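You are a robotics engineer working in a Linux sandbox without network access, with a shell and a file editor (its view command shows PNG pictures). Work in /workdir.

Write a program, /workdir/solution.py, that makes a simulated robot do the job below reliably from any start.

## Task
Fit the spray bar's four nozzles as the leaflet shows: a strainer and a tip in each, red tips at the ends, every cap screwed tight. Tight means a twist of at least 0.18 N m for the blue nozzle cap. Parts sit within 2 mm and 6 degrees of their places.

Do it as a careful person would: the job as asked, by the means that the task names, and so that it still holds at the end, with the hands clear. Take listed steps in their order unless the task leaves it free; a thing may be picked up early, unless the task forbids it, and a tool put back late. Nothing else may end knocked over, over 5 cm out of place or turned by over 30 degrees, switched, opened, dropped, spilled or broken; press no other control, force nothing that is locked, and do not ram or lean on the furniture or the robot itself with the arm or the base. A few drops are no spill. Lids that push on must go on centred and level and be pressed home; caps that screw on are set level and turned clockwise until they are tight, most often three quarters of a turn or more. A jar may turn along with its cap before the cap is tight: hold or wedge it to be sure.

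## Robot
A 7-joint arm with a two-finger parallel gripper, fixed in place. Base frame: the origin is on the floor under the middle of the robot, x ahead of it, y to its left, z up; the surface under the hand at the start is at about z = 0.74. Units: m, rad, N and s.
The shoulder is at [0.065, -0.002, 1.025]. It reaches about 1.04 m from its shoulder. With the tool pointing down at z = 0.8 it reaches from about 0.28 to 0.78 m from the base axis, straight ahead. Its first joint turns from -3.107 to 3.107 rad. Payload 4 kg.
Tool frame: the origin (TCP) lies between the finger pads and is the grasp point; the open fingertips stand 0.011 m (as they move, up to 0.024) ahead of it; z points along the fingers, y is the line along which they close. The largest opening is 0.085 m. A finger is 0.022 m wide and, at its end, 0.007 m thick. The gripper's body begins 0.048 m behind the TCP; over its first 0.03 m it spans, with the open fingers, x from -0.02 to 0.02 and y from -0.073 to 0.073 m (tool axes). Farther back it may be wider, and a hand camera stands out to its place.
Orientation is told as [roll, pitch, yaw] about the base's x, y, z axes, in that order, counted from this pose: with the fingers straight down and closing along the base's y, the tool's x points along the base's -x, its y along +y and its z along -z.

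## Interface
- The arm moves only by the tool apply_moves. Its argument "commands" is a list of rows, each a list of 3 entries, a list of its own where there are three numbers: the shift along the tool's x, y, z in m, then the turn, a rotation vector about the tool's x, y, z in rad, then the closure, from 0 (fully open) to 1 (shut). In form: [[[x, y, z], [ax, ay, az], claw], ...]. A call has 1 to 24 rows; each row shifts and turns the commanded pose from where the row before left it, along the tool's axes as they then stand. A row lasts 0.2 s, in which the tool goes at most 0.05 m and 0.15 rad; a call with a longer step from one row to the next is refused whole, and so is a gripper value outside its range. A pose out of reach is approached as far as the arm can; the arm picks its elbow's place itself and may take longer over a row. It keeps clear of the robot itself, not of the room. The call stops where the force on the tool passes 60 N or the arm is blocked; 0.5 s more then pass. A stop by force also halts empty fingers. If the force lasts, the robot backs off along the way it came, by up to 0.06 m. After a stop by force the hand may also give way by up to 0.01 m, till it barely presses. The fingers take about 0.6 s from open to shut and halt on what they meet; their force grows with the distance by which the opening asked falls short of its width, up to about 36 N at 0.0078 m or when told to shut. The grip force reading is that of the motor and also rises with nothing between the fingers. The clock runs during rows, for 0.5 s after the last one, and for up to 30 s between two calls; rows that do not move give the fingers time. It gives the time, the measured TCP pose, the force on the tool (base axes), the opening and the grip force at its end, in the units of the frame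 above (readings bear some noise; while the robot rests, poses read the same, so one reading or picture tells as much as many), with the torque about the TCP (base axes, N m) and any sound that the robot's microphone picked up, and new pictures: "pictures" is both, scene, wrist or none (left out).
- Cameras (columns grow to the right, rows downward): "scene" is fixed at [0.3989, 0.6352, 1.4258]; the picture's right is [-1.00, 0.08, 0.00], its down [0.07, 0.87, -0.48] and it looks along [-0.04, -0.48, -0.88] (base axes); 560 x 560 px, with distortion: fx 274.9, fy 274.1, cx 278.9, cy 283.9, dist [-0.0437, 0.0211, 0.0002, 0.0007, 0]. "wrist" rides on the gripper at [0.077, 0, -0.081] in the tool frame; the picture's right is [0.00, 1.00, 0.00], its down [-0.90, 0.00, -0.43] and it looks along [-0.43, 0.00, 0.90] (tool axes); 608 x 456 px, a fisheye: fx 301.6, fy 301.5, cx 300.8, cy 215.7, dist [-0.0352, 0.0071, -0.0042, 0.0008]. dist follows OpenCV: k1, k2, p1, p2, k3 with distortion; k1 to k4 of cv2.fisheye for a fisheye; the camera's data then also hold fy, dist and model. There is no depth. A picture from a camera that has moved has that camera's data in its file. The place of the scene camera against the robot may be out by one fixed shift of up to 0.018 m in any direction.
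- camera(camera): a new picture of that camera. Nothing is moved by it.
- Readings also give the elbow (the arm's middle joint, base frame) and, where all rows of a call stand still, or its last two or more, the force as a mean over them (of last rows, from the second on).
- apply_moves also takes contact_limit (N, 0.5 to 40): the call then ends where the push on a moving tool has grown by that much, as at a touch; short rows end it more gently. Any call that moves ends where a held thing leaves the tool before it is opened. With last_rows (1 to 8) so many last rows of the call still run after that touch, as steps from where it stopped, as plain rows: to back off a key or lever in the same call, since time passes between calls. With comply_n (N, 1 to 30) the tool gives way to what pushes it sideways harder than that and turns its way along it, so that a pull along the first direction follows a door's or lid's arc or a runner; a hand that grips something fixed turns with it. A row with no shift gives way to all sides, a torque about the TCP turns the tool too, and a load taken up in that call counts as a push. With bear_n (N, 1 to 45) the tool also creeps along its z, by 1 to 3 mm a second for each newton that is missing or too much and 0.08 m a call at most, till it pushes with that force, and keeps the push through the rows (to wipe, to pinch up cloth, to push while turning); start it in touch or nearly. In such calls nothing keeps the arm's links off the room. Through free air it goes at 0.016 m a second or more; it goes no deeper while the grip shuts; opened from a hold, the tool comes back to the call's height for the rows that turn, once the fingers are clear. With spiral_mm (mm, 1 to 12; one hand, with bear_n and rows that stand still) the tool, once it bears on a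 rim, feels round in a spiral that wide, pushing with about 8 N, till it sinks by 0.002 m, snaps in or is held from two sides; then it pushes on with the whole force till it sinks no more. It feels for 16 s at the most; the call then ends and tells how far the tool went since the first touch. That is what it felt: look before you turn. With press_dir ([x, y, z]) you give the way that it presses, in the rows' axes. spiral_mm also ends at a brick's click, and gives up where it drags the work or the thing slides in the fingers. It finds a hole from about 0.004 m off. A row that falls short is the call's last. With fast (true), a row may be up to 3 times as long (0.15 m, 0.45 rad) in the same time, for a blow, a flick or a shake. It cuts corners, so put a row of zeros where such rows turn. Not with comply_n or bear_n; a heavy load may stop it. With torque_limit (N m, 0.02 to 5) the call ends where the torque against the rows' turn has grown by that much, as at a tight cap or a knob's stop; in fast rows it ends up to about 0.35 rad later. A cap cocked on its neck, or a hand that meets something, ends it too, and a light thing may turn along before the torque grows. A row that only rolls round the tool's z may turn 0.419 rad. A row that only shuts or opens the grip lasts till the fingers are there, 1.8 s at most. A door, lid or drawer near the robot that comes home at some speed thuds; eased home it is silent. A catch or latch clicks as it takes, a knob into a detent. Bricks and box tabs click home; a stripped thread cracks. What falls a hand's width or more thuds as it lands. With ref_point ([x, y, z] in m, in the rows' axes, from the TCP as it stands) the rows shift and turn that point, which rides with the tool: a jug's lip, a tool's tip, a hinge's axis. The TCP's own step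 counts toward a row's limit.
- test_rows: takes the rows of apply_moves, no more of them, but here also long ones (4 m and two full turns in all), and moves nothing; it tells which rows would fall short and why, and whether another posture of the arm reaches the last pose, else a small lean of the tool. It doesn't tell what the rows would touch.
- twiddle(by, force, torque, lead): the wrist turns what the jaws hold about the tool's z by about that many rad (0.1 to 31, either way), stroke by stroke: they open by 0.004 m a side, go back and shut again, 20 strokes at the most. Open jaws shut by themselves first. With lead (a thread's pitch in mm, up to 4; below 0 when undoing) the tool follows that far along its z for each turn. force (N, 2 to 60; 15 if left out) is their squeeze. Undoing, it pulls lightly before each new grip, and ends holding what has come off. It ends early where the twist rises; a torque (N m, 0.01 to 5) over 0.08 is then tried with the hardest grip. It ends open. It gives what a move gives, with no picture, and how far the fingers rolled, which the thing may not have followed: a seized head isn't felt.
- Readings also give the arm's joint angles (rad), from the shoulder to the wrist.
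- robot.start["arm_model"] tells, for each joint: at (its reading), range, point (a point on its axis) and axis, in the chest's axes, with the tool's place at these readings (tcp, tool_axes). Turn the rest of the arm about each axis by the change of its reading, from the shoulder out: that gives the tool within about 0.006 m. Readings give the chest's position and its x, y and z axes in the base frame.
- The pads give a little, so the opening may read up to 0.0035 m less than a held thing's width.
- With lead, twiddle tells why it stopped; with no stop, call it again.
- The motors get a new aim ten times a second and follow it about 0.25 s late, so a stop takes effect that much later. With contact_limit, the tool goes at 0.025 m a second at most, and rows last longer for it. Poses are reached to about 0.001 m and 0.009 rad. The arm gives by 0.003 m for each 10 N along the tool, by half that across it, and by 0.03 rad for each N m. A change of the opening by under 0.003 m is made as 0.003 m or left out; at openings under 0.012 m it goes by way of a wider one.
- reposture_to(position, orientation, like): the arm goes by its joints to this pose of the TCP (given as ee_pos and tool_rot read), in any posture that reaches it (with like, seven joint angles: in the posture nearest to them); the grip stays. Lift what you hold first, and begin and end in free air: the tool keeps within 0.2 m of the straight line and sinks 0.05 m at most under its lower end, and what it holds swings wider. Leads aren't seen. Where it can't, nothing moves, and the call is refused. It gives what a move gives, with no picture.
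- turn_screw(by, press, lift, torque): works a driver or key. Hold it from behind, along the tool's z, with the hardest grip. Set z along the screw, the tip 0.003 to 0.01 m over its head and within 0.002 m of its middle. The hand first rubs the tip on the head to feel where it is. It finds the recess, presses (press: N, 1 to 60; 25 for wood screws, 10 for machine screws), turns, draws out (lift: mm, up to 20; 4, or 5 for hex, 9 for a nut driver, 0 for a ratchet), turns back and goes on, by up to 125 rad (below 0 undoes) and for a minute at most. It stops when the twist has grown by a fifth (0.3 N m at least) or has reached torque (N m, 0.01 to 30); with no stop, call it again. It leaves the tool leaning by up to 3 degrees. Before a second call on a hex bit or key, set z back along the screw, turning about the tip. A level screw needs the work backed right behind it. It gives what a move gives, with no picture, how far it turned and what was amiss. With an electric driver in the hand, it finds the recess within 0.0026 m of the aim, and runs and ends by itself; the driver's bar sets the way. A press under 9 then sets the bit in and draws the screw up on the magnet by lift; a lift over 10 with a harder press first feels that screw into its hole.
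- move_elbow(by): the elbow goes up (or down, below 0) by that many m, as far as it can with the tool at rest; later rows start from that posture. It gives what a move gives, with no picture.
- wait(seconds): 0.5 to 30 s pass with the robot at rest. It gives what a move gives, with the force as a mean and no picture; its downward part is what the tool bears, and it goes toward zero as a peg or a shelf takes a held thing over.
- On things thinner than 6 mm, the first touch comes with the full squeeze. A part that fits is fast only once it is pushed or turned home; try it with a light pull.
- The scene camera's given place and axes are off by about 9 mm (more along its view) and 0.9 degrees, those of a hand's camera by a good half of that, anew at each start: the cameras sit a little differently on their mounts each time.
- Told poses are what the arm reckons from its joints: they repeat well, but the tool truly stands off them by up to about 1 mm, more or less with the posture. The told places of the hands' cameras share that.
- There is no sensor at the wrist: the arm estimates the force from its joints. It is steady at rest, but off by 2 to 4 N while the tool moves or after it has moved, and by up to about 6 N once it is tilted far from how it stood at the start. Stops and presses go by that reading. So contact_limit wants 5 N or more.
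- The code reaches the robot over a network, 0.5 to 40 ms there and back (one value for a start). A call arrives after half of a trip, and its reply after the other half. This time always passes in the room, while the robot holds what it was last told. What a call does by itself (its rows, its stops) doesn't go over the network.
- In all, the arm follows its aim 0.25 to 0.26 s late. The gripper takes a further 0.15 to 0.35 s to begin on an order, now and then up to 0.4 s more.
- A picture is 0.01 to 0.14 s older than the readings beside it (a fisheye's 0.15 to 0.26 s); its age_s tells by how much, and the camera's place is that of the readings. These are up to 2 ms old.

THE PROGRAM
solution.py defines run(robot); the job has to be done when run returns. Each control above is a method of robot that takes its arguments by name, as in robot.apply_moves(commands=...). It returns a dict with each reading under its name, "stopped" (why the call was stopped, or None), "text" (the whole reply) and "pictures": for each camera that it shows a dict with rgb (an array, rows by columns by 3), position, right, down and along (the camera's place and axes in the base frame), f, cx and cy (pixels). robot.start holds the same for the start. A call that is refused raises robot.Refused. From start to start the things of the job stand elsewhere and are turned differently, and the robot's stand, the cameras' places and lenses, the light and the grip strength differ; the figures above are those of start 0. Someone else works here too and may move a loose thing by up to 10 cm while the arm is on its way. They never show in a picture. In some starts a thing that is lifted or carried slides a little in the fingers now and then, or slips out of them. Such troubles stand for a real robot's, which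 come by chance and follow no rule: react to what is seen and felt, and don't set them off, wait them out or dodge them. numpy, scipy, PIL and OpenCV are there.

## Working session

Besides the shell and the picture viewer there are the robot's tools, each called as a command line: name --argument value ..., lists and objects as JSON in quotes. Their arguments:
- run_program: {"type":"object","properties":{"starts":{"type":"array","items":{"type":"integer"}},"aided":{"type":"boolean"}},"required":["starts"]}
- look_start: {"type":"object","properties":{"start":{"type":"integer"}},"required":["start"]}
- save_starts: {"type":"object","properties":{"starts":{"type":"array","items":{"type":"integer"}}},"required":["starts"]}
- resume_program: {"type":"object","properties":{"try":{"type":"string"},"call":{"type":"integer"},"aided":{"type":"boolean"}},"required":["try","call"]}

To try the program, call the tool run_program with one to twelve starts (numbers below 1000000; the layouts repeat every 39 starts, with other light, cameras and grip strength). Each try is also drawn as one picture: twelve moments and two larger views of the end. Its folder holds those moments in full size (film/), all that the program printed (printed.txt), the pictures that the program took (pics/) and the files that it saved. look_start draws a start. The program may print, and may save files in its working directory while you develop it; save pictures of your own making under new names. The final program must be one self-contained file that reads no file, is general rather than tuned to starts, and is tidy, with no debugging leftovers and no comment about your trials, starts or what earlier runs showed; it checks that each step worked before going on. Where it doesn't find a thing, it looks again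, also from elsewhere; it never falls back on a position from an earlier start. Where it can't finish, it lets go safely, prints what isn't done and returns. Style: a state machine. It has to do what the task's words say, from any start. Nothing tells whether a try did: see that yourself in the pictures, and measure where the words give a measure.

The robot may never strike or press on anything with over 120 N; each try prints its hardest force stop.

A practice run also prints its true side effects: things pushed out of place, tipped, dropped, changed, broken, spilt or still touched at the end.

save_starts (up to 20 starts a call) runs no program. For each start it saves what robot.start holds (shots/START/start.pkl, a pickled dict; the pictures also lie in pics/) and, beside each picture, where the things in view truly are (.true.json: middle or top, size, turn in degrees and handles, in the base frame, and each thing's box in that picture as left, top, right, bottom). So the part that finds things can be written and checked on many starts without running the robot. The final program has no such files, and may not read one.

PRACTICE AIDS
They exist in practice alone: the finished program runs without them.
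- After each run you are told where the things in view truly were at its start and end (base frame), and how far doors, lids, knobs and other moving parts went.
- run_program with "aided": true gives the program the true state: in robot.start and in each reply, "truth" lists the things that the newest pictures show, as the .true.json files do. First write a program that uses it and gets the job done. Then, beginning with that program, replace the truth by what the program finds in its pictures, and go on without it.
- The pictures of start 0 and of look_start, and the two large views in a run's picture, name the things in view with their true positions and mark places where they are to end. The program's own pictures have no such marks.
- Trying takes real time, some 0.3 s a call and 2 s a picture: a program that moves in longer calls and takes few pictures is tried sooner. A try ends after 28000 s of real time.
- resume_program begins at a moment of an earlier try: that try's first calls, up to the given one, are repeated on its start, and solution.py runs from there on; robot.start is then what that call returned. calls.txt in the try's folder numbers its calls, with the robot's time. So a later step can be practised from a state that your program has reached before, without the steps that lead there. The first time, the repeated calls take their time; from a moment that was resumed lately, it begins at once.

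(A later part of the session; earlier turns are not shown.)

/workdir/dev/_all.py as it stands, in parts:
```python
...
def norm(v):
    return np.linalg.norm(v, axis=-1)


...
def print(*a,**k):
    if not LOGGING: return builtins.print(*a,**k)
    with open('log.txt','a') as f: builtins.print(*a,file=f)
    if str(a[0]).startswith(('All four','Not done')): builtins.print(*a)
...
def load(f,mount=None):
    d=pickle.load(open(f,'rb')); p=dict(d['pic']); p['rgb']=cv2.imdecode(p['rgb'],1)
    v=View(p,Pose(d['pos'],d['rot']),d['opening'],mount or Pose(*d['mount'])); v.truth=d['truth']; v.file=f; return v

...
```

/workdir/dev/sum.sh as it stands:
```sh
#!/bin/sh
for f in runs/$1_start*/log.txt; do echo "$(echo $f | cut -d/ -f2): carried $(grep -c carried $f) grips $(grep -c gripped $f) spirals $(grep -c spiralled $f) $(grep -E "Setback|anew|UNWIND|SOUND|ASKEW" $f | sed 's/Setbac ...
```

run_program --starts '[18,1,2,3,25,26,27,28,30,31,32,33]' --aided true

```text
start 18: the program ran to its end; ended at 1077 s after 434 calls; force stops 0; side effects: none; picture: runs/016_start18/film.png
truly, at the start (base frame, m): grey spray bar middle [0.454, 0.367, 0.786], turned -45.0 degrees; nozzle strainer middle [0.192, 0.583, 0.761], turned -62.0 degrees; red spray tip middle [0.24, 0.342, 0.757], turned 35.0 degrees; nozzle strainer middle [0.295, 0.646, 0.761], turned 39.0 degrees; nozzle strainer middle [0.226, 0.488, 0.761], turned -45.0 degrees; yellow spray tip middle [0.489, 0.19, 0.757], turned 50.0 degrees; nozzle strainer middle [0.272, 0.534, 0.761], turned -45.0 degrees; red spray tip middle [0.327, 0.248, 0.757], turned -171.0 degrees; blue nozzle cap middle [0.605, 0.153, 0.755], turned 46.0 degrees; blue nozzle cap middle [0.627, 0.084, 0.755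], turned -128.0 degrees; blue nozzle cap middle [0.69, 0.262, 0.755], turned 60.0 degrees; blue nozzle cap middle [0.662, 0.184, 0.755], turned -2.0 degrees; spray bar kit board middle [0.414, 0.329, 0.749], turned -45.0 degrees; spray bar leaflet middle [0.578, 0.595, 0.873], turned -39.0 degrees
truly, at the end (base frame, m): grey spray bar middle [0.453, 0.367, 0.786], turned -45.0 degrees; red spray tip middle [0.358, 0.464, 0.835], turned 28.0 degrees; yellow spray tip middle [0.485, 0.336, 0.835], turned 127.0 degrees; yellow spray tip middle [0.421, 0.4, 0.835], turned 79.0 degrees; red spray tip middle [0.548, 0.272, 0.835], turned -175.0 degrees; blue nozzle cap middle [0.547, 0.272, 0.826], turned 51.0 degrees; blue nozzle cap middle [0.357, 0.463, 0.826], turned -97.0 degrees; blue nozzle cap middle [0.42, 0.4, 0.826], turned 78.0 degrees; blue nozzle cap middle [0.484, 0.336, 0.826], turned 9.0 degrees; spray bar kit board middle [0.414, 0.329, 0.749], turned -45.0 degrees; spray bar leaflet middle [0.578, 0.595, 0.873], turned -39.0 degrees
All four nozzles are fitted and their caps are tight.

start 1: the program ran to its end; ended at 1110 s after 436 calls; force stops 0; side effects: none; picture: runs/016_start1/film.png
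truly, at the start (base frame, m): grey spray bar middle [0.56, 0.261, 0.786], turned -45.0 degrees; nozzle strainer middle [0.289, 0.486, 0.761], turned 13.0 degrees; red spray tip middle [0.402, 0.284, 0.757], turned 42.0 degrees; nozzle strainer middle [0.336, 0.52, 0.761], turned 1.0 degrees; yellow spray tip middle [0.434, 0.098, 0.757], turned -114.0 degrees; nozzle strainer middle [0.37, 0.386, 0.761], turned 18.0 degrees; yellow spray tip middle [0.508, 0.024, 0.757], turned 174.0 degrees; nozzle strainer middle [0.409, 0.424, 0.761], turned -124.0 degrees; red spray tip middle [0.392, 0.127, 0.751], turned 9.0 degrees; blue nozzle cap middle [0.679, 0.055, 0.755], turned 90.0 degrees; blue nozzle cap middle [0.722, -0.008, 0.755], turned -45.0 degrees; blue nozzle cap middle [0.742, 0.1, 0.755], turned -132.0 degrees; blue nozzle cap middle [0.791, 0.053, 0.755], turned 78.0 degrees; spray bar kit board middle [0.52, 0.223, 0.749], turned -45.0 degrees; spray bar leaflet middle [0.673, 0.502, 0.873], turned -35.0 degrees
truly, at the end (base frame, m): grey spray bar middle [0.56, 0.261, 0.786], turned -45.0 degrees; yellow spray tip middle [0.527, 0.294, 0.835], turned -99.0 degrees; yellow spray tip middle [0.591, 0.23, 0.835], turned -170.0 degrees; red spray tip middle [0.654, 0.166, 0.835], turned 8.0 degrees; blue nozzle cap middle [0.463, 0.357, 0.826], turned 72.0 degrees; blue nozzle cap middle [0.591, 0.23, 0.826], turned -32.0 degrees; blue nozzle cap middle [0.654, 0.166, 0.826], turned -82.0 degrees; blue nozzle cap middle [0.527, 0.294, 0.826], turned 96.0 degrees; spray bar kit board middle [0.52, 0.223, 0.749], turned -45.0 degrees; spray bar leaflet middle [0.673, 0.502, 0.873], turned -35.0 degrees
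All four nozzles are fitted and their caps are tight.

start 2: the program ran to its end; ended at 1234 s after 503 calls; force stops 0; side effects: none; picture: runs/016_start2/film.png
truly, at the start (base frame, m): grey spray bar middle [0.462, 0.36, 0.786], turned -44.0 degrees; nozzle strainer middle [0.194, 0.517, 0.761], turned -44.0 degrees; red spray tip middle [0.216, 0.282, 0.748], turned 138.0 degrees; nozzle strainer middle [0.131, 0.558, 0.755], turned -123.0 degrees; yellow spray tip middle [0.294, 0.201, 0.748], turned -37.0 degrees; nozzle strainer middle [0.284, 0.441, 0.761], turned -173.0 degrees; yellow spray tip middle [0.455, 0.164, 0.757], turned -5.0 degrees; nozzle strainer middle [0.278, 0.525, 0.761], turned -44.0 degrees; red spray tip middle [0.347, 0.257, 0.757], turned 26.0 degrees; blue nozzle cap middle [0.58, 0.14, 0.755], turned -44.0 degrees; blue nozzle cap middle [0.626, 0.063, 0.755], turned -27.0 degrees; blue nozzle cap middle [0.664, 0.236, 0.755], turned -135.0 degrees; blue nozzle cap middle [0.735, 0.212, 0.755], turned -152.0 degrees
truly, at the end (base frame, m): grey spray bar middle [0.462, 0.36, 0.786], turned -44.0 degrees; red spray tip middle [0.558, 0.267, 0.835], turned 104.0 degrees; yellow spray tip middle [0.493, 0.33, 0.835], turned -101.0 degrees; yellow spray tip middle [0.429, 0.392, 0.835], turned 24.0 degrees; red spray tip middle [0.364, 0.456, 0.835], turned 33.0 degrees; blue nozzle cap middle [0.493, 0.33, 0.826], turned -37.0 degrees; blue nozzle cap middle [0.364, 0.456, 0.826], turned 15.0 degrees; blue nozzle cap middle [0.557, 0.267, 0.826], turned -133.0 degrees; blue nozzle cap middle [0.429, 0.393, 0.826], turned -133.0 degrees; spray bar kit board middle [0.422, 0.322, 0.749],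 turned -44.0 degrees; spray bar leaflet middle [0.593, 0.577, 0.873], turned -38.0 degrees
All four nozzles are fitted and their caps are tight.

start 3: the program ran to its end; ended at 1098 s after 438 calls; force stops 0; side effects: none; picture: runs/016_start3/film.png
truly, at the start (base frame, m): grey spray bar middle [0.383, 0.367, 0.786], turned -45.0 degrees; nozzle strainer middle [0.119, 0.49, 0.761], turned -126.0 degrees; red spray tip middle [0.191, 0.346, 0.757], turned 134.0 degrees; nozzle strainer middle [0.114, 0.613, 0.755], turned 68.0 degrees; yellow spray tip middle [0.283, 0.26, 0.757], turned 35.0 degrees; nozzle strainer middle [0.211, 0.417, 0.761], turned 173.0 degrees; yellow spray tip middle [0.377, 0.178, 0.757], turned -172.0 degrees; nozzle strainer middle [0.201, 0.534, 0.761], turned -45.0 degrees; red spray tip middle [0.194, 0.294, 0.757], turned -166.0 degrees; blue nozzle cap middle [0.46, 0.174, 0.755], turned 92.0 degrees; blue nozzle cap middle [0.564, 0.083, 0.755], turned 18.0 degrees; blue nozzle cap middle [0.575, 0.2, 0.755], turned 80.0 degrees; blue nozzle cap middle [0.651, 0.181, 0.755], turned -128.0 degrees; spray bar kit board middle [0.343, 0.329, 0.749], turned -45.0 degrees; spray bar leaflet middle [0.558, 0.571, 0.873], turned -48.0 degrees
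truly, at the end (base frame, m): grey spray bar middle [0.383, 0.367, 0.786], turned -45.0 degrees; red spray tip middle [0.477, 0.272, 0.835], turned 118.0 degrees; yellow spray tip middle [0.35, 0.4, 0.835], turned 38.0 degrees; yellow spray tip middle [0.413, 0.336, 0.835], turned -161.0 degrees; red spray tip middle [0.286, 0.463, 0.835], turned -168.0 degrees; blue nozzle cap middle [0.477, 0.273, 0.826], turned 97.0 degrees; blue nozzle cap middle [0.413, 0.336, 0.826], turned 32.0 degrees; blue nozzle cap middle [0.286, 0.463, 0.826], turned 113.0 degrees; blue nozzle cap middle [0.35, 0.4, 0.826], turned -101.0 degrees; spray bar kit board middle [0.343, 0.329, 0.749], turned -45.0 degrees; spray bar leaflet middle [0.558, 0.571, 0.873], turned -48.0 degrees
All four nozzles are fitted and their caps are tight.

start 25: the program ran to its end; ended at 1049 s after 432 calls; force stops 0; side effects: none; picture: runs/016_start25/film.png
truly, at the start (base frame, m): grey spray bar middle [0.437, 0.368, 0.786], turned -47.0 degrees; nozzle strainer middle [0.166, 0.558, 0.761], turned -67.0 degrees; red spray tip middle [0.248, 0.272, 0.757], turned -106.0 degrees; nozzle strainer middle [0.222, 0.58, 0.761], turned -47.0 degrees; yellow spray tip middle [0.369, 0.265, 0.759], turned -47.0 degrees; nozzle strainer middle [0.192, 0.478, 0.761], turned 26.0 degrees; yellow spray tip middle [0.354, 0.179, 0.757], turned -163.0 degrees; nozzle strainer middle [0.26, 0.54, 0.761], turned -47.0 degrees; red spray tip middle [0.296, 0.229, 0.757], turned -68.0 degrees; blue nozzle cap middle [0.546, 0.143, 0.755], turned -47.0 degrees; blue nozzle cap middle [0.603, 0.07, 0.755], turned 65.0 degrees; blue nozzle cap middle [0.648, 0.239, 0.755], turned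 103.0 degrees; blue nozzle cap middle [0.703, 0.21, 0.755], turned 73.0 degrees; spray bar kit board middle [0.396, 0.331, 0.749], turned -47.0 degrees
truly, at the end (base frame, m): grey spray bar middle [0.436, 0.368, 0.786], turned -47.0 degrees; red spray tip middle [0.528, 0.271, 0.835], turned -124.0 degrees; yellow spray tip middle [0.405, 0.402, 0.835], turned -17.0 degrees; yellow spray tip middle [0.466, 0.336, 0.835], turned -157.0 degrees; red spray tip middle [0.343, 0.467, 0.835], turned -59.0 degrees; blue nozzle cap middle [0.343, 0.467, 0.826], turned -16.0 degrees; blue nozzle cap middle [0.466, 0.336, 0.826], turned 90.0 degrees; blue nozzle cap middle [0.404, 0.402, 0.826], turned 125.0 degrees; blue nozzle cap middle [0.528, 0.271, 0.826], turned 78.0 degrees; spray bar kit board middle [0.396, 0.331, 0.749], turned -47.0 degrees; spray bar leaflet middle [0.581, 0.54, 0.873], turned -43.0 degrees
All four nozzles are fitted and their caps are tight.

start 26: the program ran to its end; ended at 1111 s after 434 calls; force stops 0; side effects: none; picture: runs/016_start26/film.png
truly, at the start (base frame, m): grey spray bar middle [0.514, 0.356, 0.786], turned -46.0 degrees; nozzle strainer middle [0.249, 0.536, 0.761], turned -45.0 degrees; red spray tip middle [0.322, 0.348, 0.757], turned -18.0 degrees; nozzle strainer middle [0.283, 0.604, 0.761], turned -85.0 degrees; yellow spray tip middle [0.411, 0.266, 0.757], turned -48.0 degrees; nozzle strainer middle [0.326, 0.482, 0.761], turned -154.0 degrees; yellow spray tip middle [0.538, 0.185, 0.757], turned -97.0 degrees; nozzle strainer middle [0.377, 0.525, 0.761], turned -165.0 degrees; red spray tip middle [0.343, 0.246, 0.751], turned -94.0 degrees; blue nozzle cap middle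 [0.594, 0.152, 0.755], turned 79.0 degrees; blue nozzle cap middle [0.667, 0.1, 0.755], turned 71.0 degrees; blue nozzle cap middle [0.7, 0.295, 0.755], turned 106.0 degrees; blue nozzle cap middle [0.741, 0.206, 0.755], turned -164.0 degrees; spray bar kit board middle [0.477, 0.34, 0.749], turned -45.0 degrees; blue resist-coated plate middle [-0.274, 0.447, 1.052], turned -45.0 degrees
truly, at the end (base frame, m): grey spray bar middle [0.515, 0.356, 0.786], turned -46.0 degrees; red spray tip middle [0.419, 0.455, 0.835], turned -16.0 degrees; yellow spray tip middle [0.483, 0.39, 0.835], turned -38.0 degrees; yellow spray tip middle [0.545, 0.325, 0.835], turned -80.0 degrees; red spray tip middle [0.608, 0.261, 0.835], turned -101.0 degrees; blue nozzle cap middle [0.545, 0.325, 0.826], turned 86.0 degrees; blue nozzle cap middle [0.419, 0.454, 0.826], turned 93.0 degrees; blue nozzle cap middle [0.482, 0.39, 0.826], turned 75.0 degrees; blue nozzle cap middle [0.608, 0.261, 0.826], turned -163.0 degrees; spray bar kit board middle [0.477, 0.34, 0.749], turned -45.0 degrees; spray bar leaflet middle [0.676, 0.559, 0.873], turned -47.0 degrees
All four nozzles are fitted and their caps are tight.

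start 27: the program ran to its end; ended at 1110 s after 445 calls; force stops 0; side effects: none; picture: runs/016_start27/film.png
truly, at the start (base frame, m): grey spray bar middle [0.46, 0.346, 0.786], turned -44.0 degrees; nozzle strainer middle [0.19, 0.5, 0.761], turned -44.0 degrees; red spray tip middle [0.257, 0.364, 0.757], turned -41.0 degrees; nozzle strainer middle [0.258, 0.631, 0.761], turned 102.0 degrees; yellow spray tip middle [0.389, 0.21, 0.757], turned -90.0 degrees; nozzle strainer middle [0.203, 0.456, 0.761], turned 54.0 degrees; yellow spray tip middle [0.414, 0.155, 0.757], turned 165.0 degrees; nozzle strainer middle [0.275, 0.467, 0.761], turned -110.0 degrees; red spray tip middle [0.304, 0.267, 0.757], turned 5.0 degrees; blue nozzle cap middle [0.544, 0.123, 0.755], turned 168.0 degrees; blue nozzle cap middle [0.65, 0.075, 0.755], turned -13.0 degrees; blue nozzle cap middle [0.628, 0.146, 0.755], turned -70.0 degrees; blue nozzle cap middle [0.704, 0.168, 0.755], turned -132.0 degrees; spray bar kit board middle [0.421, 0.308, 0.749], turned -44.0 degrees
truly, at the end (base frame, m): grey spray bar middle [0.46, 0.346, 0.786], turned -44.0 degrees; red spray tip middle [0.362, 0.441, 0.835], turned -51.0 degrees; yellow spray tip middle [0.427, 0.378, 0.835], turned -94.0 degrees; yellow spray tip middle [0.492, 0.316, 0.835], turned -177.0 degrees; red spray tip middle [0.557, 0.254, 0.835], turned -17.0 degrees; blue nozzle cap middle [0.426, 0.378, 0.826], turned -174.0 degrees; blue nozzle cap middle [0.361, 0.44, 0.826], turned 28.0 degrees; blue nozzle cap middle [0.557, 0.254, 0.826], turned -69.0 degrees; blue nozzle cap middle [0.492, 0.316, 0.826], turned -124.0 degrees; spray bar kit board middle [0.421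, 0.308, 0.749], turned -44.0 degrees; spray bar leaflet middle [0.651, 0.552, 0.873], turned -56.0 degrees
All four nozzles are fitted and their caps are tight.

start 28: the program ran to its end; ended at 1135 s after 450 calls; force stops 0; side effects: none; picture: runs/016_start28/film.png
truly, at the start (base frame, m): grey spray bar middle [0.532, 0.421, 0.786], turned -43.0 degrees; nozzle strainer middle [0.245, 0.616, 0.761], turned -96.0 degrees; red spray tip middle [0.325, 0.391, 0.757], turned -77.0 degrees; nozzle strainer middle [0.269, 0.651, 0.761], turned -60.0 degrees; yellow spray tip middle [0.451, 0.265, 0.757], turned 65.0 degrees; nozzle strainer middle [0.334, 0.531, 0.761], turned 140.0 degrees; yellow spray tip middle [0.462, 0.215, 0.757], turned -91.0 degrees; nozzle strainer middle [0.345, 0.582, 0.761], turned -43.0 degrees; red spray tip middle [0.403, 0.277, 0.757], turned 154.0 degrees; blue nozzle cap middle [0.702, 0.216, 0.755], turned 106.0 degrees; blue nozzle cap middle [0.702, 0.123, 0.755], turned 32.0 degrees; blue nozzle cap middle [0.723, 0.289, 0.755], turned -134.0 degrees; blue nozzle cap middle [0.793, 0.287, 0.755], turned 120.0 degrees; spray bar kit board middle [0.493, 0.382, 0.749], turned -43.0 degrees
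truly, at the end (base frame, m): grey spray bar middle [0.532, 0.421, 0.786], turned -43.0 degrees; red spray tip middle [0.432, 0.515, 0.835], turned -76.0 degrees; yellow spray tip middle [0.498, 0.452, 0.835], turned 82.0 degrees; yellow spray tip middle [0.563, 0.391, 0.835], turned -87.0 degrees; red spray tip middle [0.629, 0.329, 0.835], turned 151.0 degrees; blue nozzle cap middle [0.432, 0.514, 0.826], turned 138.0 degrees; blue nozzle cap middle [0.498, 0.453, 0.826], turned 49.0 degrees; blue nozzle cap middle [0.629, 0.33, 0.826], turned -129.0 degrees; blue nozzle cap middle [0.563, 0.391, 0.826], turned 81.0 degrees; spray bar kit board middle [0.493, 0.382, 0.749], turned -43.0 degrees; spray bar leaflet middle [0.674, 0.637, 0.873], turned -38.0 degrees
All four nozzles are fitted and their caps are tight.

start 30: the program ran to its end; ended at 1094 s after 459 calls; force stops 0; side effects: none; picture: runs/016_start30/film.png
truly, at the start (base frame, m): grey spray bar middle [0.489, 0.331, 0.786], turned -45.0 degrees; nozzle strainer middle [0.19, 0.547, 0.755], turned -13.0 degrees; red spray tip middle [0.298, 0.291, 0.757], turned -173.0 degrees; nozzle strainer middle [0.268, 0.538, 0.761], turned -45.0 degrees; yellow spray tip middle [0.424, 0.226, 0.759], turned -45.0 degrees; nozzle strainer middle [0.261, 0.453, 0.761], turned -45.0 degrees; yellow spray tip middle [0.446, 0.164, 0.757], turned 157.0 degrees; nozzle strainer middle [0.307, 0.499, 0.761], turned -45.0 degrees; red spray tip middle [0.344, 0.202, 0.757], turned -64.0 degrees; blue nozzle cap middle [0.608, 0.139, 0.755], turned -124.0 degrees; blue nozzle cap middle [0.63, 0.069, 0.755], turned -83.0 degrees; blue nozzle cap middle [0.687, 0.195, 0.755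], turned 65.0 degrees; blue nozzle cap middle [0.771, 0.11, 0.754], turned -70.0 degrees; spray bar kit board middle [0.449, 0.294, 0.749], turned -45.0 degrees; spray bar leaflet middle [0.648, 0.523, 0.873], turned -56.0 degrees
truly, at the end (base frame, m): grey spray bar middle [0.489, 0.332, 0.786], turned -45.0 degrees; red spray tip middle [0.393, 0.428, 0.835], turned -172.0 degrees; yellow spray tip middle [0.457, 0.365, 0.835], turned -21.0 degrees; yellow spray tip middle [0.52, 0.3, 0.835], turned 143.0 degrees; red spray tip middle [0.583, 0.237, 0.835], turned -72.0 degrees; blue nozzle cap middle [0.583, 0.237, 0.826], turned -155.0 degrees; blue nozzle cap middle [0.52, 0.301, 0.826], turned -60.0 degrees; blue nozzle cap middle [0.456, 0.364, 0.826], turned 78.0 degrees; blue nozzle cap middle [0.392, 0.428, 0.826], turned 121.0 degrees; spray bar kit board middle [0.449, 0.294, 0.749], turned -45.0 degrees; spray bar leaflet middle [0.648, 0.523, 0.873], turned -56.0 degrees
All four nozzles are fitted and their caps are tight.

start 31: the program ran to its end; ended at 1189 s after 488 calls; force stops 0; side effects: none; picture: runs/016_start31/film.png
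truly, at the start (base frame, m): grey spray bar middle [0.41, 0.349, 0.786], turned -44.0 degrees; nozzle strainer middle [0.087, 0.545, 0.748], turned 68.0 degrees; red spray tip middle [0.219, 0.291, 0.757], turned -110.0 degrees; nozzle strainer middle [0.169, 0.582, 0.761], turned 159.0 degrees; yellow spray tip middle [0.292, 0.22, 0.757], turned 51.0 degrees; nozzle strainer middle [0.199, 0.409, 0.761], turned -73.0 degrees; yellow spray tip middle [0.282, 0.159, 0.751], turned -67.0 degrees; nozzle strainer middle [0.227, 0.514, 0.761], turned -44.0 degrees; red spray tip middle [0.269, 0.262, 0.754], turned -97.0 degrees; blue nozzle cap middle [0.511, 0.15, 0.755], turned -42.0 degrees; blue nozzle cap middle [0.543, 0.093, 0.755], turned 70.0 degrees; blue nozzle cap middle [0.576, 0.178, 0.755], turned -44.0 degrees; blue nozzle cap middle [0.639, 0.189, 0.755], turned 171.0 degrees
truly, at the end (base frame, m): grey spray bar middle [0.409, 0.349, 0.786], turned -45.0 degrees; red spray tip middle [0.313, 0.445, 0.835], turned -115.0 degrees; yellow spray tip middle [0.377, 0.381, 0.835], turned 64.0 degrees; yellow spray tip middle [0.44, 0.318, 0.835], turned -75.0 degrees; red spray tip middle [0.504, 0.255, 0.835], turned 11.0 degrees; blue nozzle cap middle [0.44, 0.318, 0.826], turned -50.0 degrees; blue nozzle cap middle [0.312, 0.445, 0.826], turned 102.0 degrees; blue nozzle cap middle [0.504, 0.255, 0.826], turned -12.0 degrees; blue nozzle cap middle [0.376, 0.381, 0.826], turned -156.0 degrees; spray bar kit board middle [0.37, 0.311, 0.749], turned -44.0 degrees; spray bar leaflet middle [0.514, 0.598, 0.873], turned -48.0 degrees
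All four nozzles are fitted and their caps are tight.

start 32: the program ran to its end; ended at 1063 s after 434 calls; force stops 0; side effects: none; picture: runs/016_start32/film.png
truly, at the start (base frame, m): grey spray bar middle [0.488, 0.338, 0.786], turned -45.0 degrees; nozzle strainer middle [0.223, 0.5, 0.761], turned -45.0 degrees; red spray tip middle [0.292, 0.404, 0.757], turned 83.0 degrees; nozzle strainer middle [0.28, 0.583, 0.761], turned 156.0 degrees; yellow spray tip middle [0.405, 0.203, 0.757], turned 50.0 degrees; nozzle strainer middle [0.262, 0.461, 0.761], turned -45.0 degrees; yellow spray tip middle [0.464, 0.16, 0.757], turned 17.0 degrees; nozzle strainer middle [0.308, 0.506, 0.761], turned -45.0 degrees; red spray tip middle [0.355, 0.236, 0.757], turned -41.0 degrees; blue nozzle cap middle [0.614, 0.139, 0.755], turned 20.0 degrees; blue nozzle cap middle [0.648, 0.068, 0.755], turned -45.0 degrees; blue nozzle cap middle [0.658, 0.186, 0.755], turned -67.0 degrees; blue nozzle cap middle [0.734, 0.106, 0.755], turned -117.0 degrees; spray bar kit board middle [0.448, 0.3, 0.749], turned -45.0 degrees
truly, at the end (base frame, m): grey spray bar middle [0.488, 0.338, 0.786], turned -45.0 degrees; red spray tip middle [0.392, 0.435, 0.835], turned 67.0 degrees; yellow spray tip middle [0.456, 0.372, 0.835], turned 45.0 degrees; yellow spray tip middle [0.518, 0.307, 0.835], turned -43.0 degrees; red spray tip middle [0.582, 0.243, 0.835], turned -49.0 degrees; blue nozzle cap middle [0.392, 0.435, 0.826], turned 12.0 degrees; blue nozzle cap middle [0.455, 0.371, 0.826], turned -17.0 degrees; blue nozzle cap middle [0.581, 0.243, 0.826], turned -39.0 degrees; blue nozzle cap middle [0.518, 0.307, 0.826], turned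 -112.0 degrees; spray bar kit board middle [0.448, 0.3, 0.749], turned -45.0 degrees; spray bar leaflet middle [0.665, 0.526, 0.873], turned -43.0 degrees
All four nozzles are fitted and their caps are tight.

start 33: the program ran to its end; ended at 1269 s after 514 calls; force stops 0; side effects: none; picture: runs/016_start33/film.png
truly, at the start (base frame, m): grey spray bar middle [0.542, 0.277, 0.786], turned -43.0 degrees; nozzle strainer middle [0.246, 0.533, 0.755], turned 4.0 degrees; red spray tip middle [0.375, 0.195, 0.757], turned 140.0 degrees; nozzle strainer middle [0.329, 0.54, 0.761], turned 12.0 degrees; yellow spray tip middle [0.417, 0.071, 0.748], turned 142.0 degrees; nozzle strainer middle [0.311, 0.392, 0.761], turned -43.0 degrees; yellow spray tip middle [0.482, 0.108, 0.754], turned -32.0 degrees; nozzle strainer middle [0.356, 0.439, 0.761], turned -43.0 degrees; red spray tip middle [0.436, 0.211, 0.759], turned -43.0 degrees; blue nozzle cap middle [0.619, 0.087, 0.755], turned 143.0 degrees; blue nozzle cap middle [0.687, 0.02, 0.755], turned -147.0 degrees; blue nozzle cap middle [0.784, 0.174, 0.755], turned -3.0 degrees; blue nozzle cap middle [0.777, 0.1, 0.755], turned -146.0 degrees; spray bar kit board middle [0.503, 0.238, 0.749], turned -43.0 degrees
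truly, at the end (base frame, m): grey spray bar middle [0.542, 0.277, 0.786], turned -43.0 degrees; red spray tip middle [0.443, 0.372, 0.835], turned 149.0 degrees; yellow spray tip middle [0.508, 0.31, 0.835], turned 108.0 degrees; yellow spray tip middle [0.574, 0.247, 0.835], turned 97.0 degrees; red spray tip middle [0.64, 0.186, 0.835], turned -58.0 degrees; blue nozzle cap middle [0.443, 0.371, 0.826], turned 158.0 degrees; blue nozzle cap middle [0.508, 0.309, 0.826], turned -125.0 degrees; blue nozzle cap middle [0.639, 0.185, 0.826], turned -13.0 degrees; blue nozzle cap middle [0.574, 0.247, 0.826], turned -131.0 degrees; spray bar kit board middle [0.503, 0.238, 0.749], turned -43.0 degrees; spray bar leaflet middle [0.662, 0.501, 0.873], turned -52.0 degrees
All four nozzles are fitted and their caps are tight.
```

```bash
cd /workdir; dev/sum.sh 016; ls runs/016_start1 | grep -v pkl; ls runs/016_start1/film; grep -h "fingers rolled" runs/016_start*/log.txt | sed 's/.*fingers rolled: //' | cut -c1-200 | awk '{print $NF, $(NF-1), $(NF-2), $(NF-3)}' | sort | uniq -c
```

```text
016_start1: carried 12 grips 12 spirals 3 
016_start18: carried 12 grips 12 spirals 1 
016_start2: carried 15 grips 15 spirals 4  1 ASKEW;
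016_start25: carried 12 grips 12 spirals 0 
016_start26: carried 10 grips 12 spirals 2 
016_start27: carried 12 grips 12 spirals 2 
016_start28: carried 12 grips 12 spirals 1 
016_start3: carried 12 grips 12 spirals 2  1 UNWIND [-0.433, 0.164, -1.309, ;
016_start30: carried 13 grips 13 spirals 1 
016_start31: carried 14 grips 15 spirals 2  1 ASKEW;
016_start32: carried 12 grips 12 spirals 1 
016_start33: carried 16 grips 16 spirals 3  2 ASKEW;
calls.txt
film
film.png
log.txt
pics
printed.txt
solution.py
00_0s.png
01_38s.png
02_74s.png
03_99s.png
04_143s.png
05_202s.png
06_284s.png
07_395s.png
08_614s.png
09_756s.png
10_922s.png
11_1110s.png
     96 for'] asked torque the
```

View /workdir/runs/016_start1/film.png

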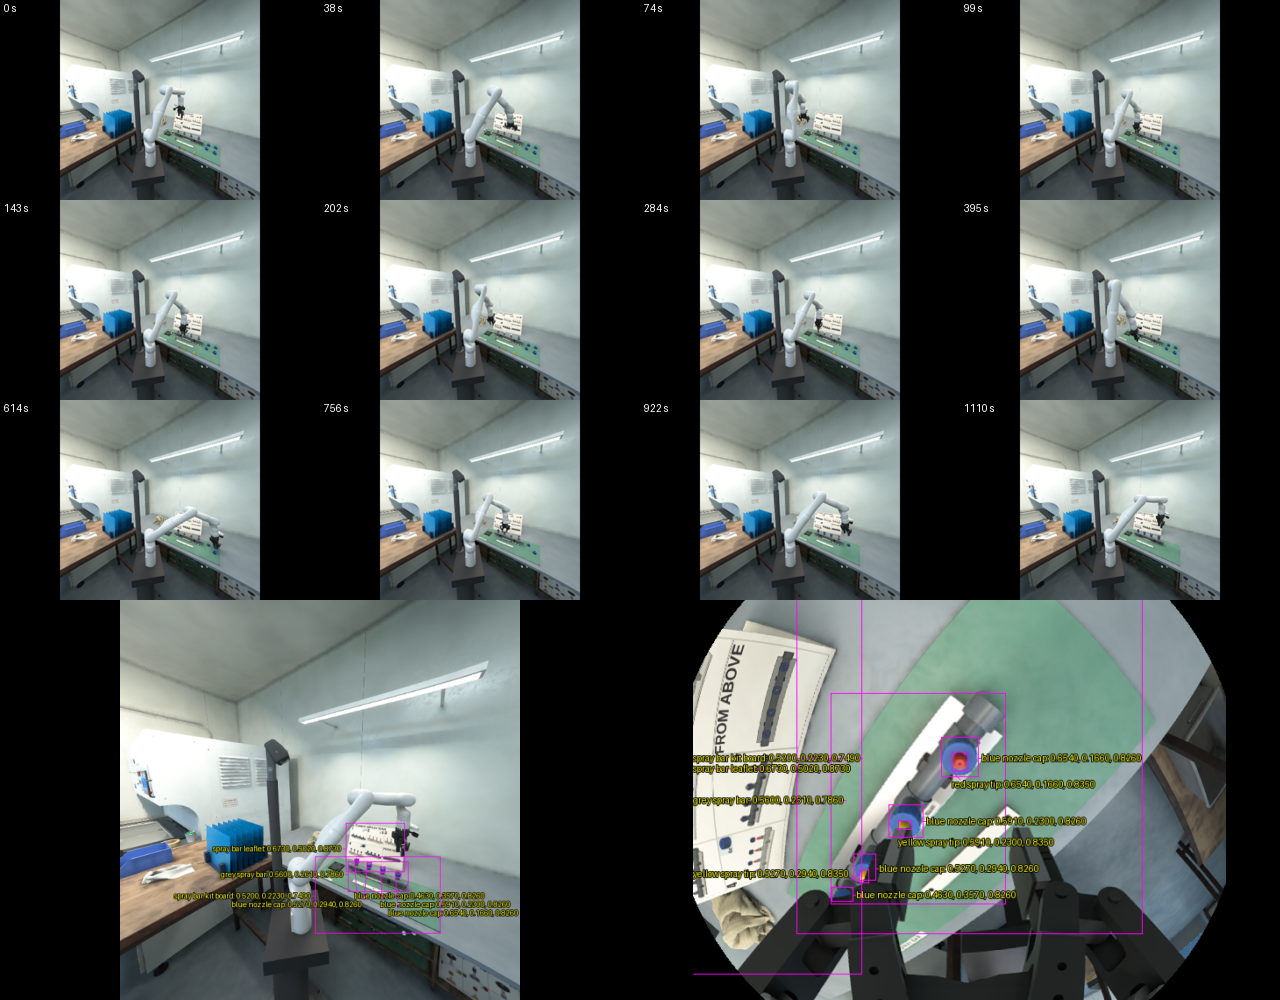

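```bash
cd /workdir; grep -n "tight cap\|cap. tighten" runs/016_start1/log.txt | cut -c1-150; cat > dev/t_moved.py <<'E'
import sys,re,glob,pickle,numpy as np
for run in sorted(glob.glob('runs/01[3456]_start*')):
    fs=sorted(glob.glob(run+'/v*.pkl')); first={}; ev=[]
    for f in fs:
        d=pickle.load(open(f,'rb')); t=d['truth']; t=(t['things'] if isinstance(t,dict) else t) or []
        if f==fs[0] and run.endswith('16_start1'): print(t[0])
        tcp=d['pos']
        for x in t:
            key=x.get('id') or x.get('body') or x['name']; c=np.array(x['centre'])
            first.setdefault(x['name'],[])
            if not any(np.linalg.norm(c-o)<.006 for o in first[x['name']]):
                if int(f.split('/v')[1][:3])>2 and c[2]<.79 and np.linalg.norm((c-tcp)[:2])>.03 or ('bar' in x['name'] and first[x['name']]): ev.append((f.split('/')[-1][:-4],x['name'],(c*1000).round().tolist()))
                first[x['name']].append(c)
    print(run[5:],[e for e in ev if 'bar' in e[1]], len(ev), [(e[0],e[1][-10:]) for e in ev[:3]])
E
python dev/t_moved.py
```

```text
178:== 475s c300 v66 cap0 tighten
181:   tight cap foot [463.37 356.72 816.07] tilt 0.0 az 145 sc 0.74 [true-est [-0.37  0.28  0.53] T0] [ 0.03  0.04 -9.64]
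202:== 642s c336 v73 cap1 tighten
205:   tight cap foot [526.87 293.07 815.85] tilt 0.0 az 50 sc 0.71 [true-est [0.13 0.93 0.75] T0] [ 0.08  0.04 -9.86]
225:== 805s c379 v80 cap2 tighten
228:   tight cap foot [590.33 229.33 815.6 ] tilt 0.0 az 155 sc 0.66 [true-est [0.67 0.67 1.  ] T0] [  0.06   0.02 -10.11]
249:== 980s c420 v87 cap3 tighten
252:   tight cap foot [653.89 166.03 815.21] tilt 0.0 az -101 sc 0.79 [true-est [ 0.11 -0.03  1.39] T0] [ -0.03  -0.01 -10.5 ]
013_start1 [] 1 [('v013_inspect', 'rk t-shirt')]
013_start13 [] 4 [('v020_inspect', 'rk t-shirt'), ('v048_inspect', ' spray tip'), ('v052_inspect', ' spray tip')]
013_start14 [] 2 [('v013_inspect', 'rk t-shirt'), ('v063_pick', 'nozzle cap')]
013_start17 [] 3 [('v015_pick', 'rk t-shirt'), ('v036_inspect', 'e strainer'), ('v040_inspect', 'e strainer')]
013_start2 [] 4 [('v019_inspect', 'rk t-shirt'), ('v053_inspect', ' spray tip'), ('v063_inspect', ' spray tip')]
013_start24 [] 2 [('v012_inspect', 'rk t-shirt'), ('v014_pick', 'e strainer')]
013_start3 [] 3 [('v013_inspect', 'rk t-shirt'), ('v021_pick', 'e strainer'), ('v038_inspect', 'e strainer')]
013_start31 [] 4 [('v019_inspect', 'rk t-shirt'), ('v035_inspect', 'e strainer'), ('v063_inspect', ' spray tip')]
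013_start36 [] 5 [('v015_pick', 'rk t-shirt'), ('v053_search', ' spray tip'), ('v058_inspect', ' spray tip')]
013_start38 [] 9 [('v021_pick', 'rk t-shirt'), ('v053_inspect', ' spray tip'), ('v057_inspect', ' spray tip')]
013_start4 [] 3 [('v013_inspect', 'rk t-shirt'), ('v015_pick', 'e strainer'), ('v039_inspect', 'e strainer')]
013_start9 [] 2 [('v013_inspect', 'rk t-shirt'), ('v045_inspect', 'e strainer')]
014_start0 [] 3 [('v019_inspect', 'rk t-shirt'), ('v021_pick', 'e strainer'), ('v037_inspect', 'e strainer')]
014_start10 [] 8 [('v028_pick', 'rk t-shirt'), ('v040_pick', ' spray tip'), ('v077_inspect', ' spray tip')]
014_start14 [] 2 [('v013_inspect', 'rk t-shirt'), ('v071_inspect', 'nozzle cap')]
014_start17 [] 6 [('v016_pick', 'e strainer'), ('v020_pick', 'rk t-shirt'), ('v035_inspect', 'e strainer')]
014_start24 [] 5 [('v015_pick', 'rk t-shirt'), ('v058_inspect', ' spray tip'), ('v061_inspect', ' spray tip')]
014_start36 [] 6 [('v015_pick', 'rk t-shirt'), ('v052_inspect', ' spray tip'), ('v055_inspect', ' spray tip')]
014_start38 [] 11 [('v021_pick', 'rk t-shirt'), ('v036_inspect', 'e strainer'), ('v041_inspect', 'e strainer')]
014_start4 [] 2 [('v014_inspect', 'rk t-shirt'), ('v072_inspect', 'nozzle cap')]
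014_start6 [] 1 [('v016_pick', 'rk t-shirt')]
014_start7 [] 5 [('v015_pick', 'e strainer'), ('v015_pick', 'rk t-shirt'), ('v038_inspect', 'e strainer')]
014_start8 [] 4 [('v022_pick', 'rk t-shirt'), ('v035_inspect', 'e strainer'), ('v038_inspect', 'e strainer')]
014_start9 [] 7 [('v016_pick', 'e strainer'), ('v018_inspect', 'rk t-shirt'), ('v039_inspect', 'e strainer')]
015_start10 [] 7 [('v022_pick', 'e strainer'), ('v022_pick', 'rk t-shirt'), ('v041_inspect', 'e strainer')]
015_start11 [] 2 [('v016_pick', 'rk t-shirt'), ('v059_inspect', ' spray tip')]
015_start12 [] 1 [('v015_pick', 'rk t-shirt')]
015_start15 [] 2 [('v015_pick', 'rk t-shirt'), ('v078_inspect', 'nozzle cap')]
015_start16 [] 3 [('v021_pick', 'rk t-shirt'), ('v057_pick', ' spray tip'), ('v062_inspect', ' spray tip')]
015_start18 [] 1 [('v014_inspect', 'rk t-shirt')]
015_start19 [] 5 [('v015_pick', 'rk t-shirt'), ('v041_inspect', ' spray tip'), ('v062_inspect', ' spray tip')]
015_start20 [] 3 [('v022_pick', 'rk t-shirt'), ('v072_inspect', 'nozzle cap'), ('v089_inspect', 'nozzle cap')]
015_start21 [] 1 [('v016_pick', 'rk t-shirt')]
015_start22 [] 5 [('v016_pick', 'rk t-shirt'), ('v060_search', ' spray tip'), ('v064_inspect', ' spray tip')]
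015_start23 [] 1 [('v020_inspect', 'rk t-shirt')]
015_start7 [] 2 [('v015_pick', 'rk t-shirt'), ('v052_inspect', ' spray tip')]
{'name': 'grey spray bar', 'centre': [0.56, 0.261, 0.786], 'size': [0.379, 0.08, 0.08], 'yaw': -45.0, 'tilt': 0, 'foot_top_z': [0.746, 0.826]}
016_start1 [] 1 [('v013_inspect', 'rk t-shirt')]
016_start18 [] 1 [('v016_pick', 'rk t-shirt')]
016_start2 [] 4 [('v022_pick', 'rk t-shirt'), ('v053_inspect', ' spray tip'), ('v062_inspect', ' spray tip')]
016_start25 [] 1 [('v021_pick', 'rk t-shirt')]
016_start26 [] 1 [('v022_pick', 'rk t-shirt')]
016_start27 [] 1 [('v028_pick', 'rk t-shirt')]
016_start28 [] 1 [('v014_inspect', 'rk t-shirt')]
016_start3 [] 1 [('v013_inspect', 'rk t-shirt')]
016_start30 [] 2 [('v014_inspect', 'rk t-shirt'), ('v065_inspect', 'nozzle cap')]
016_start31 [] 3 [('v019_inspect', 'rk t-shirt'), ('v034_inspect', 'e strainer'), ('v061_inspect', ' spray tip')]
016_start32 [] 1 [('v016_pick', 'rk t-shirt')]
016_start33 [] 4 [('v013_inspect', 'rk t-shirt'), ('v046_inspect', ' spray tip'), ('v058_inspect', ' spray tip')]
```

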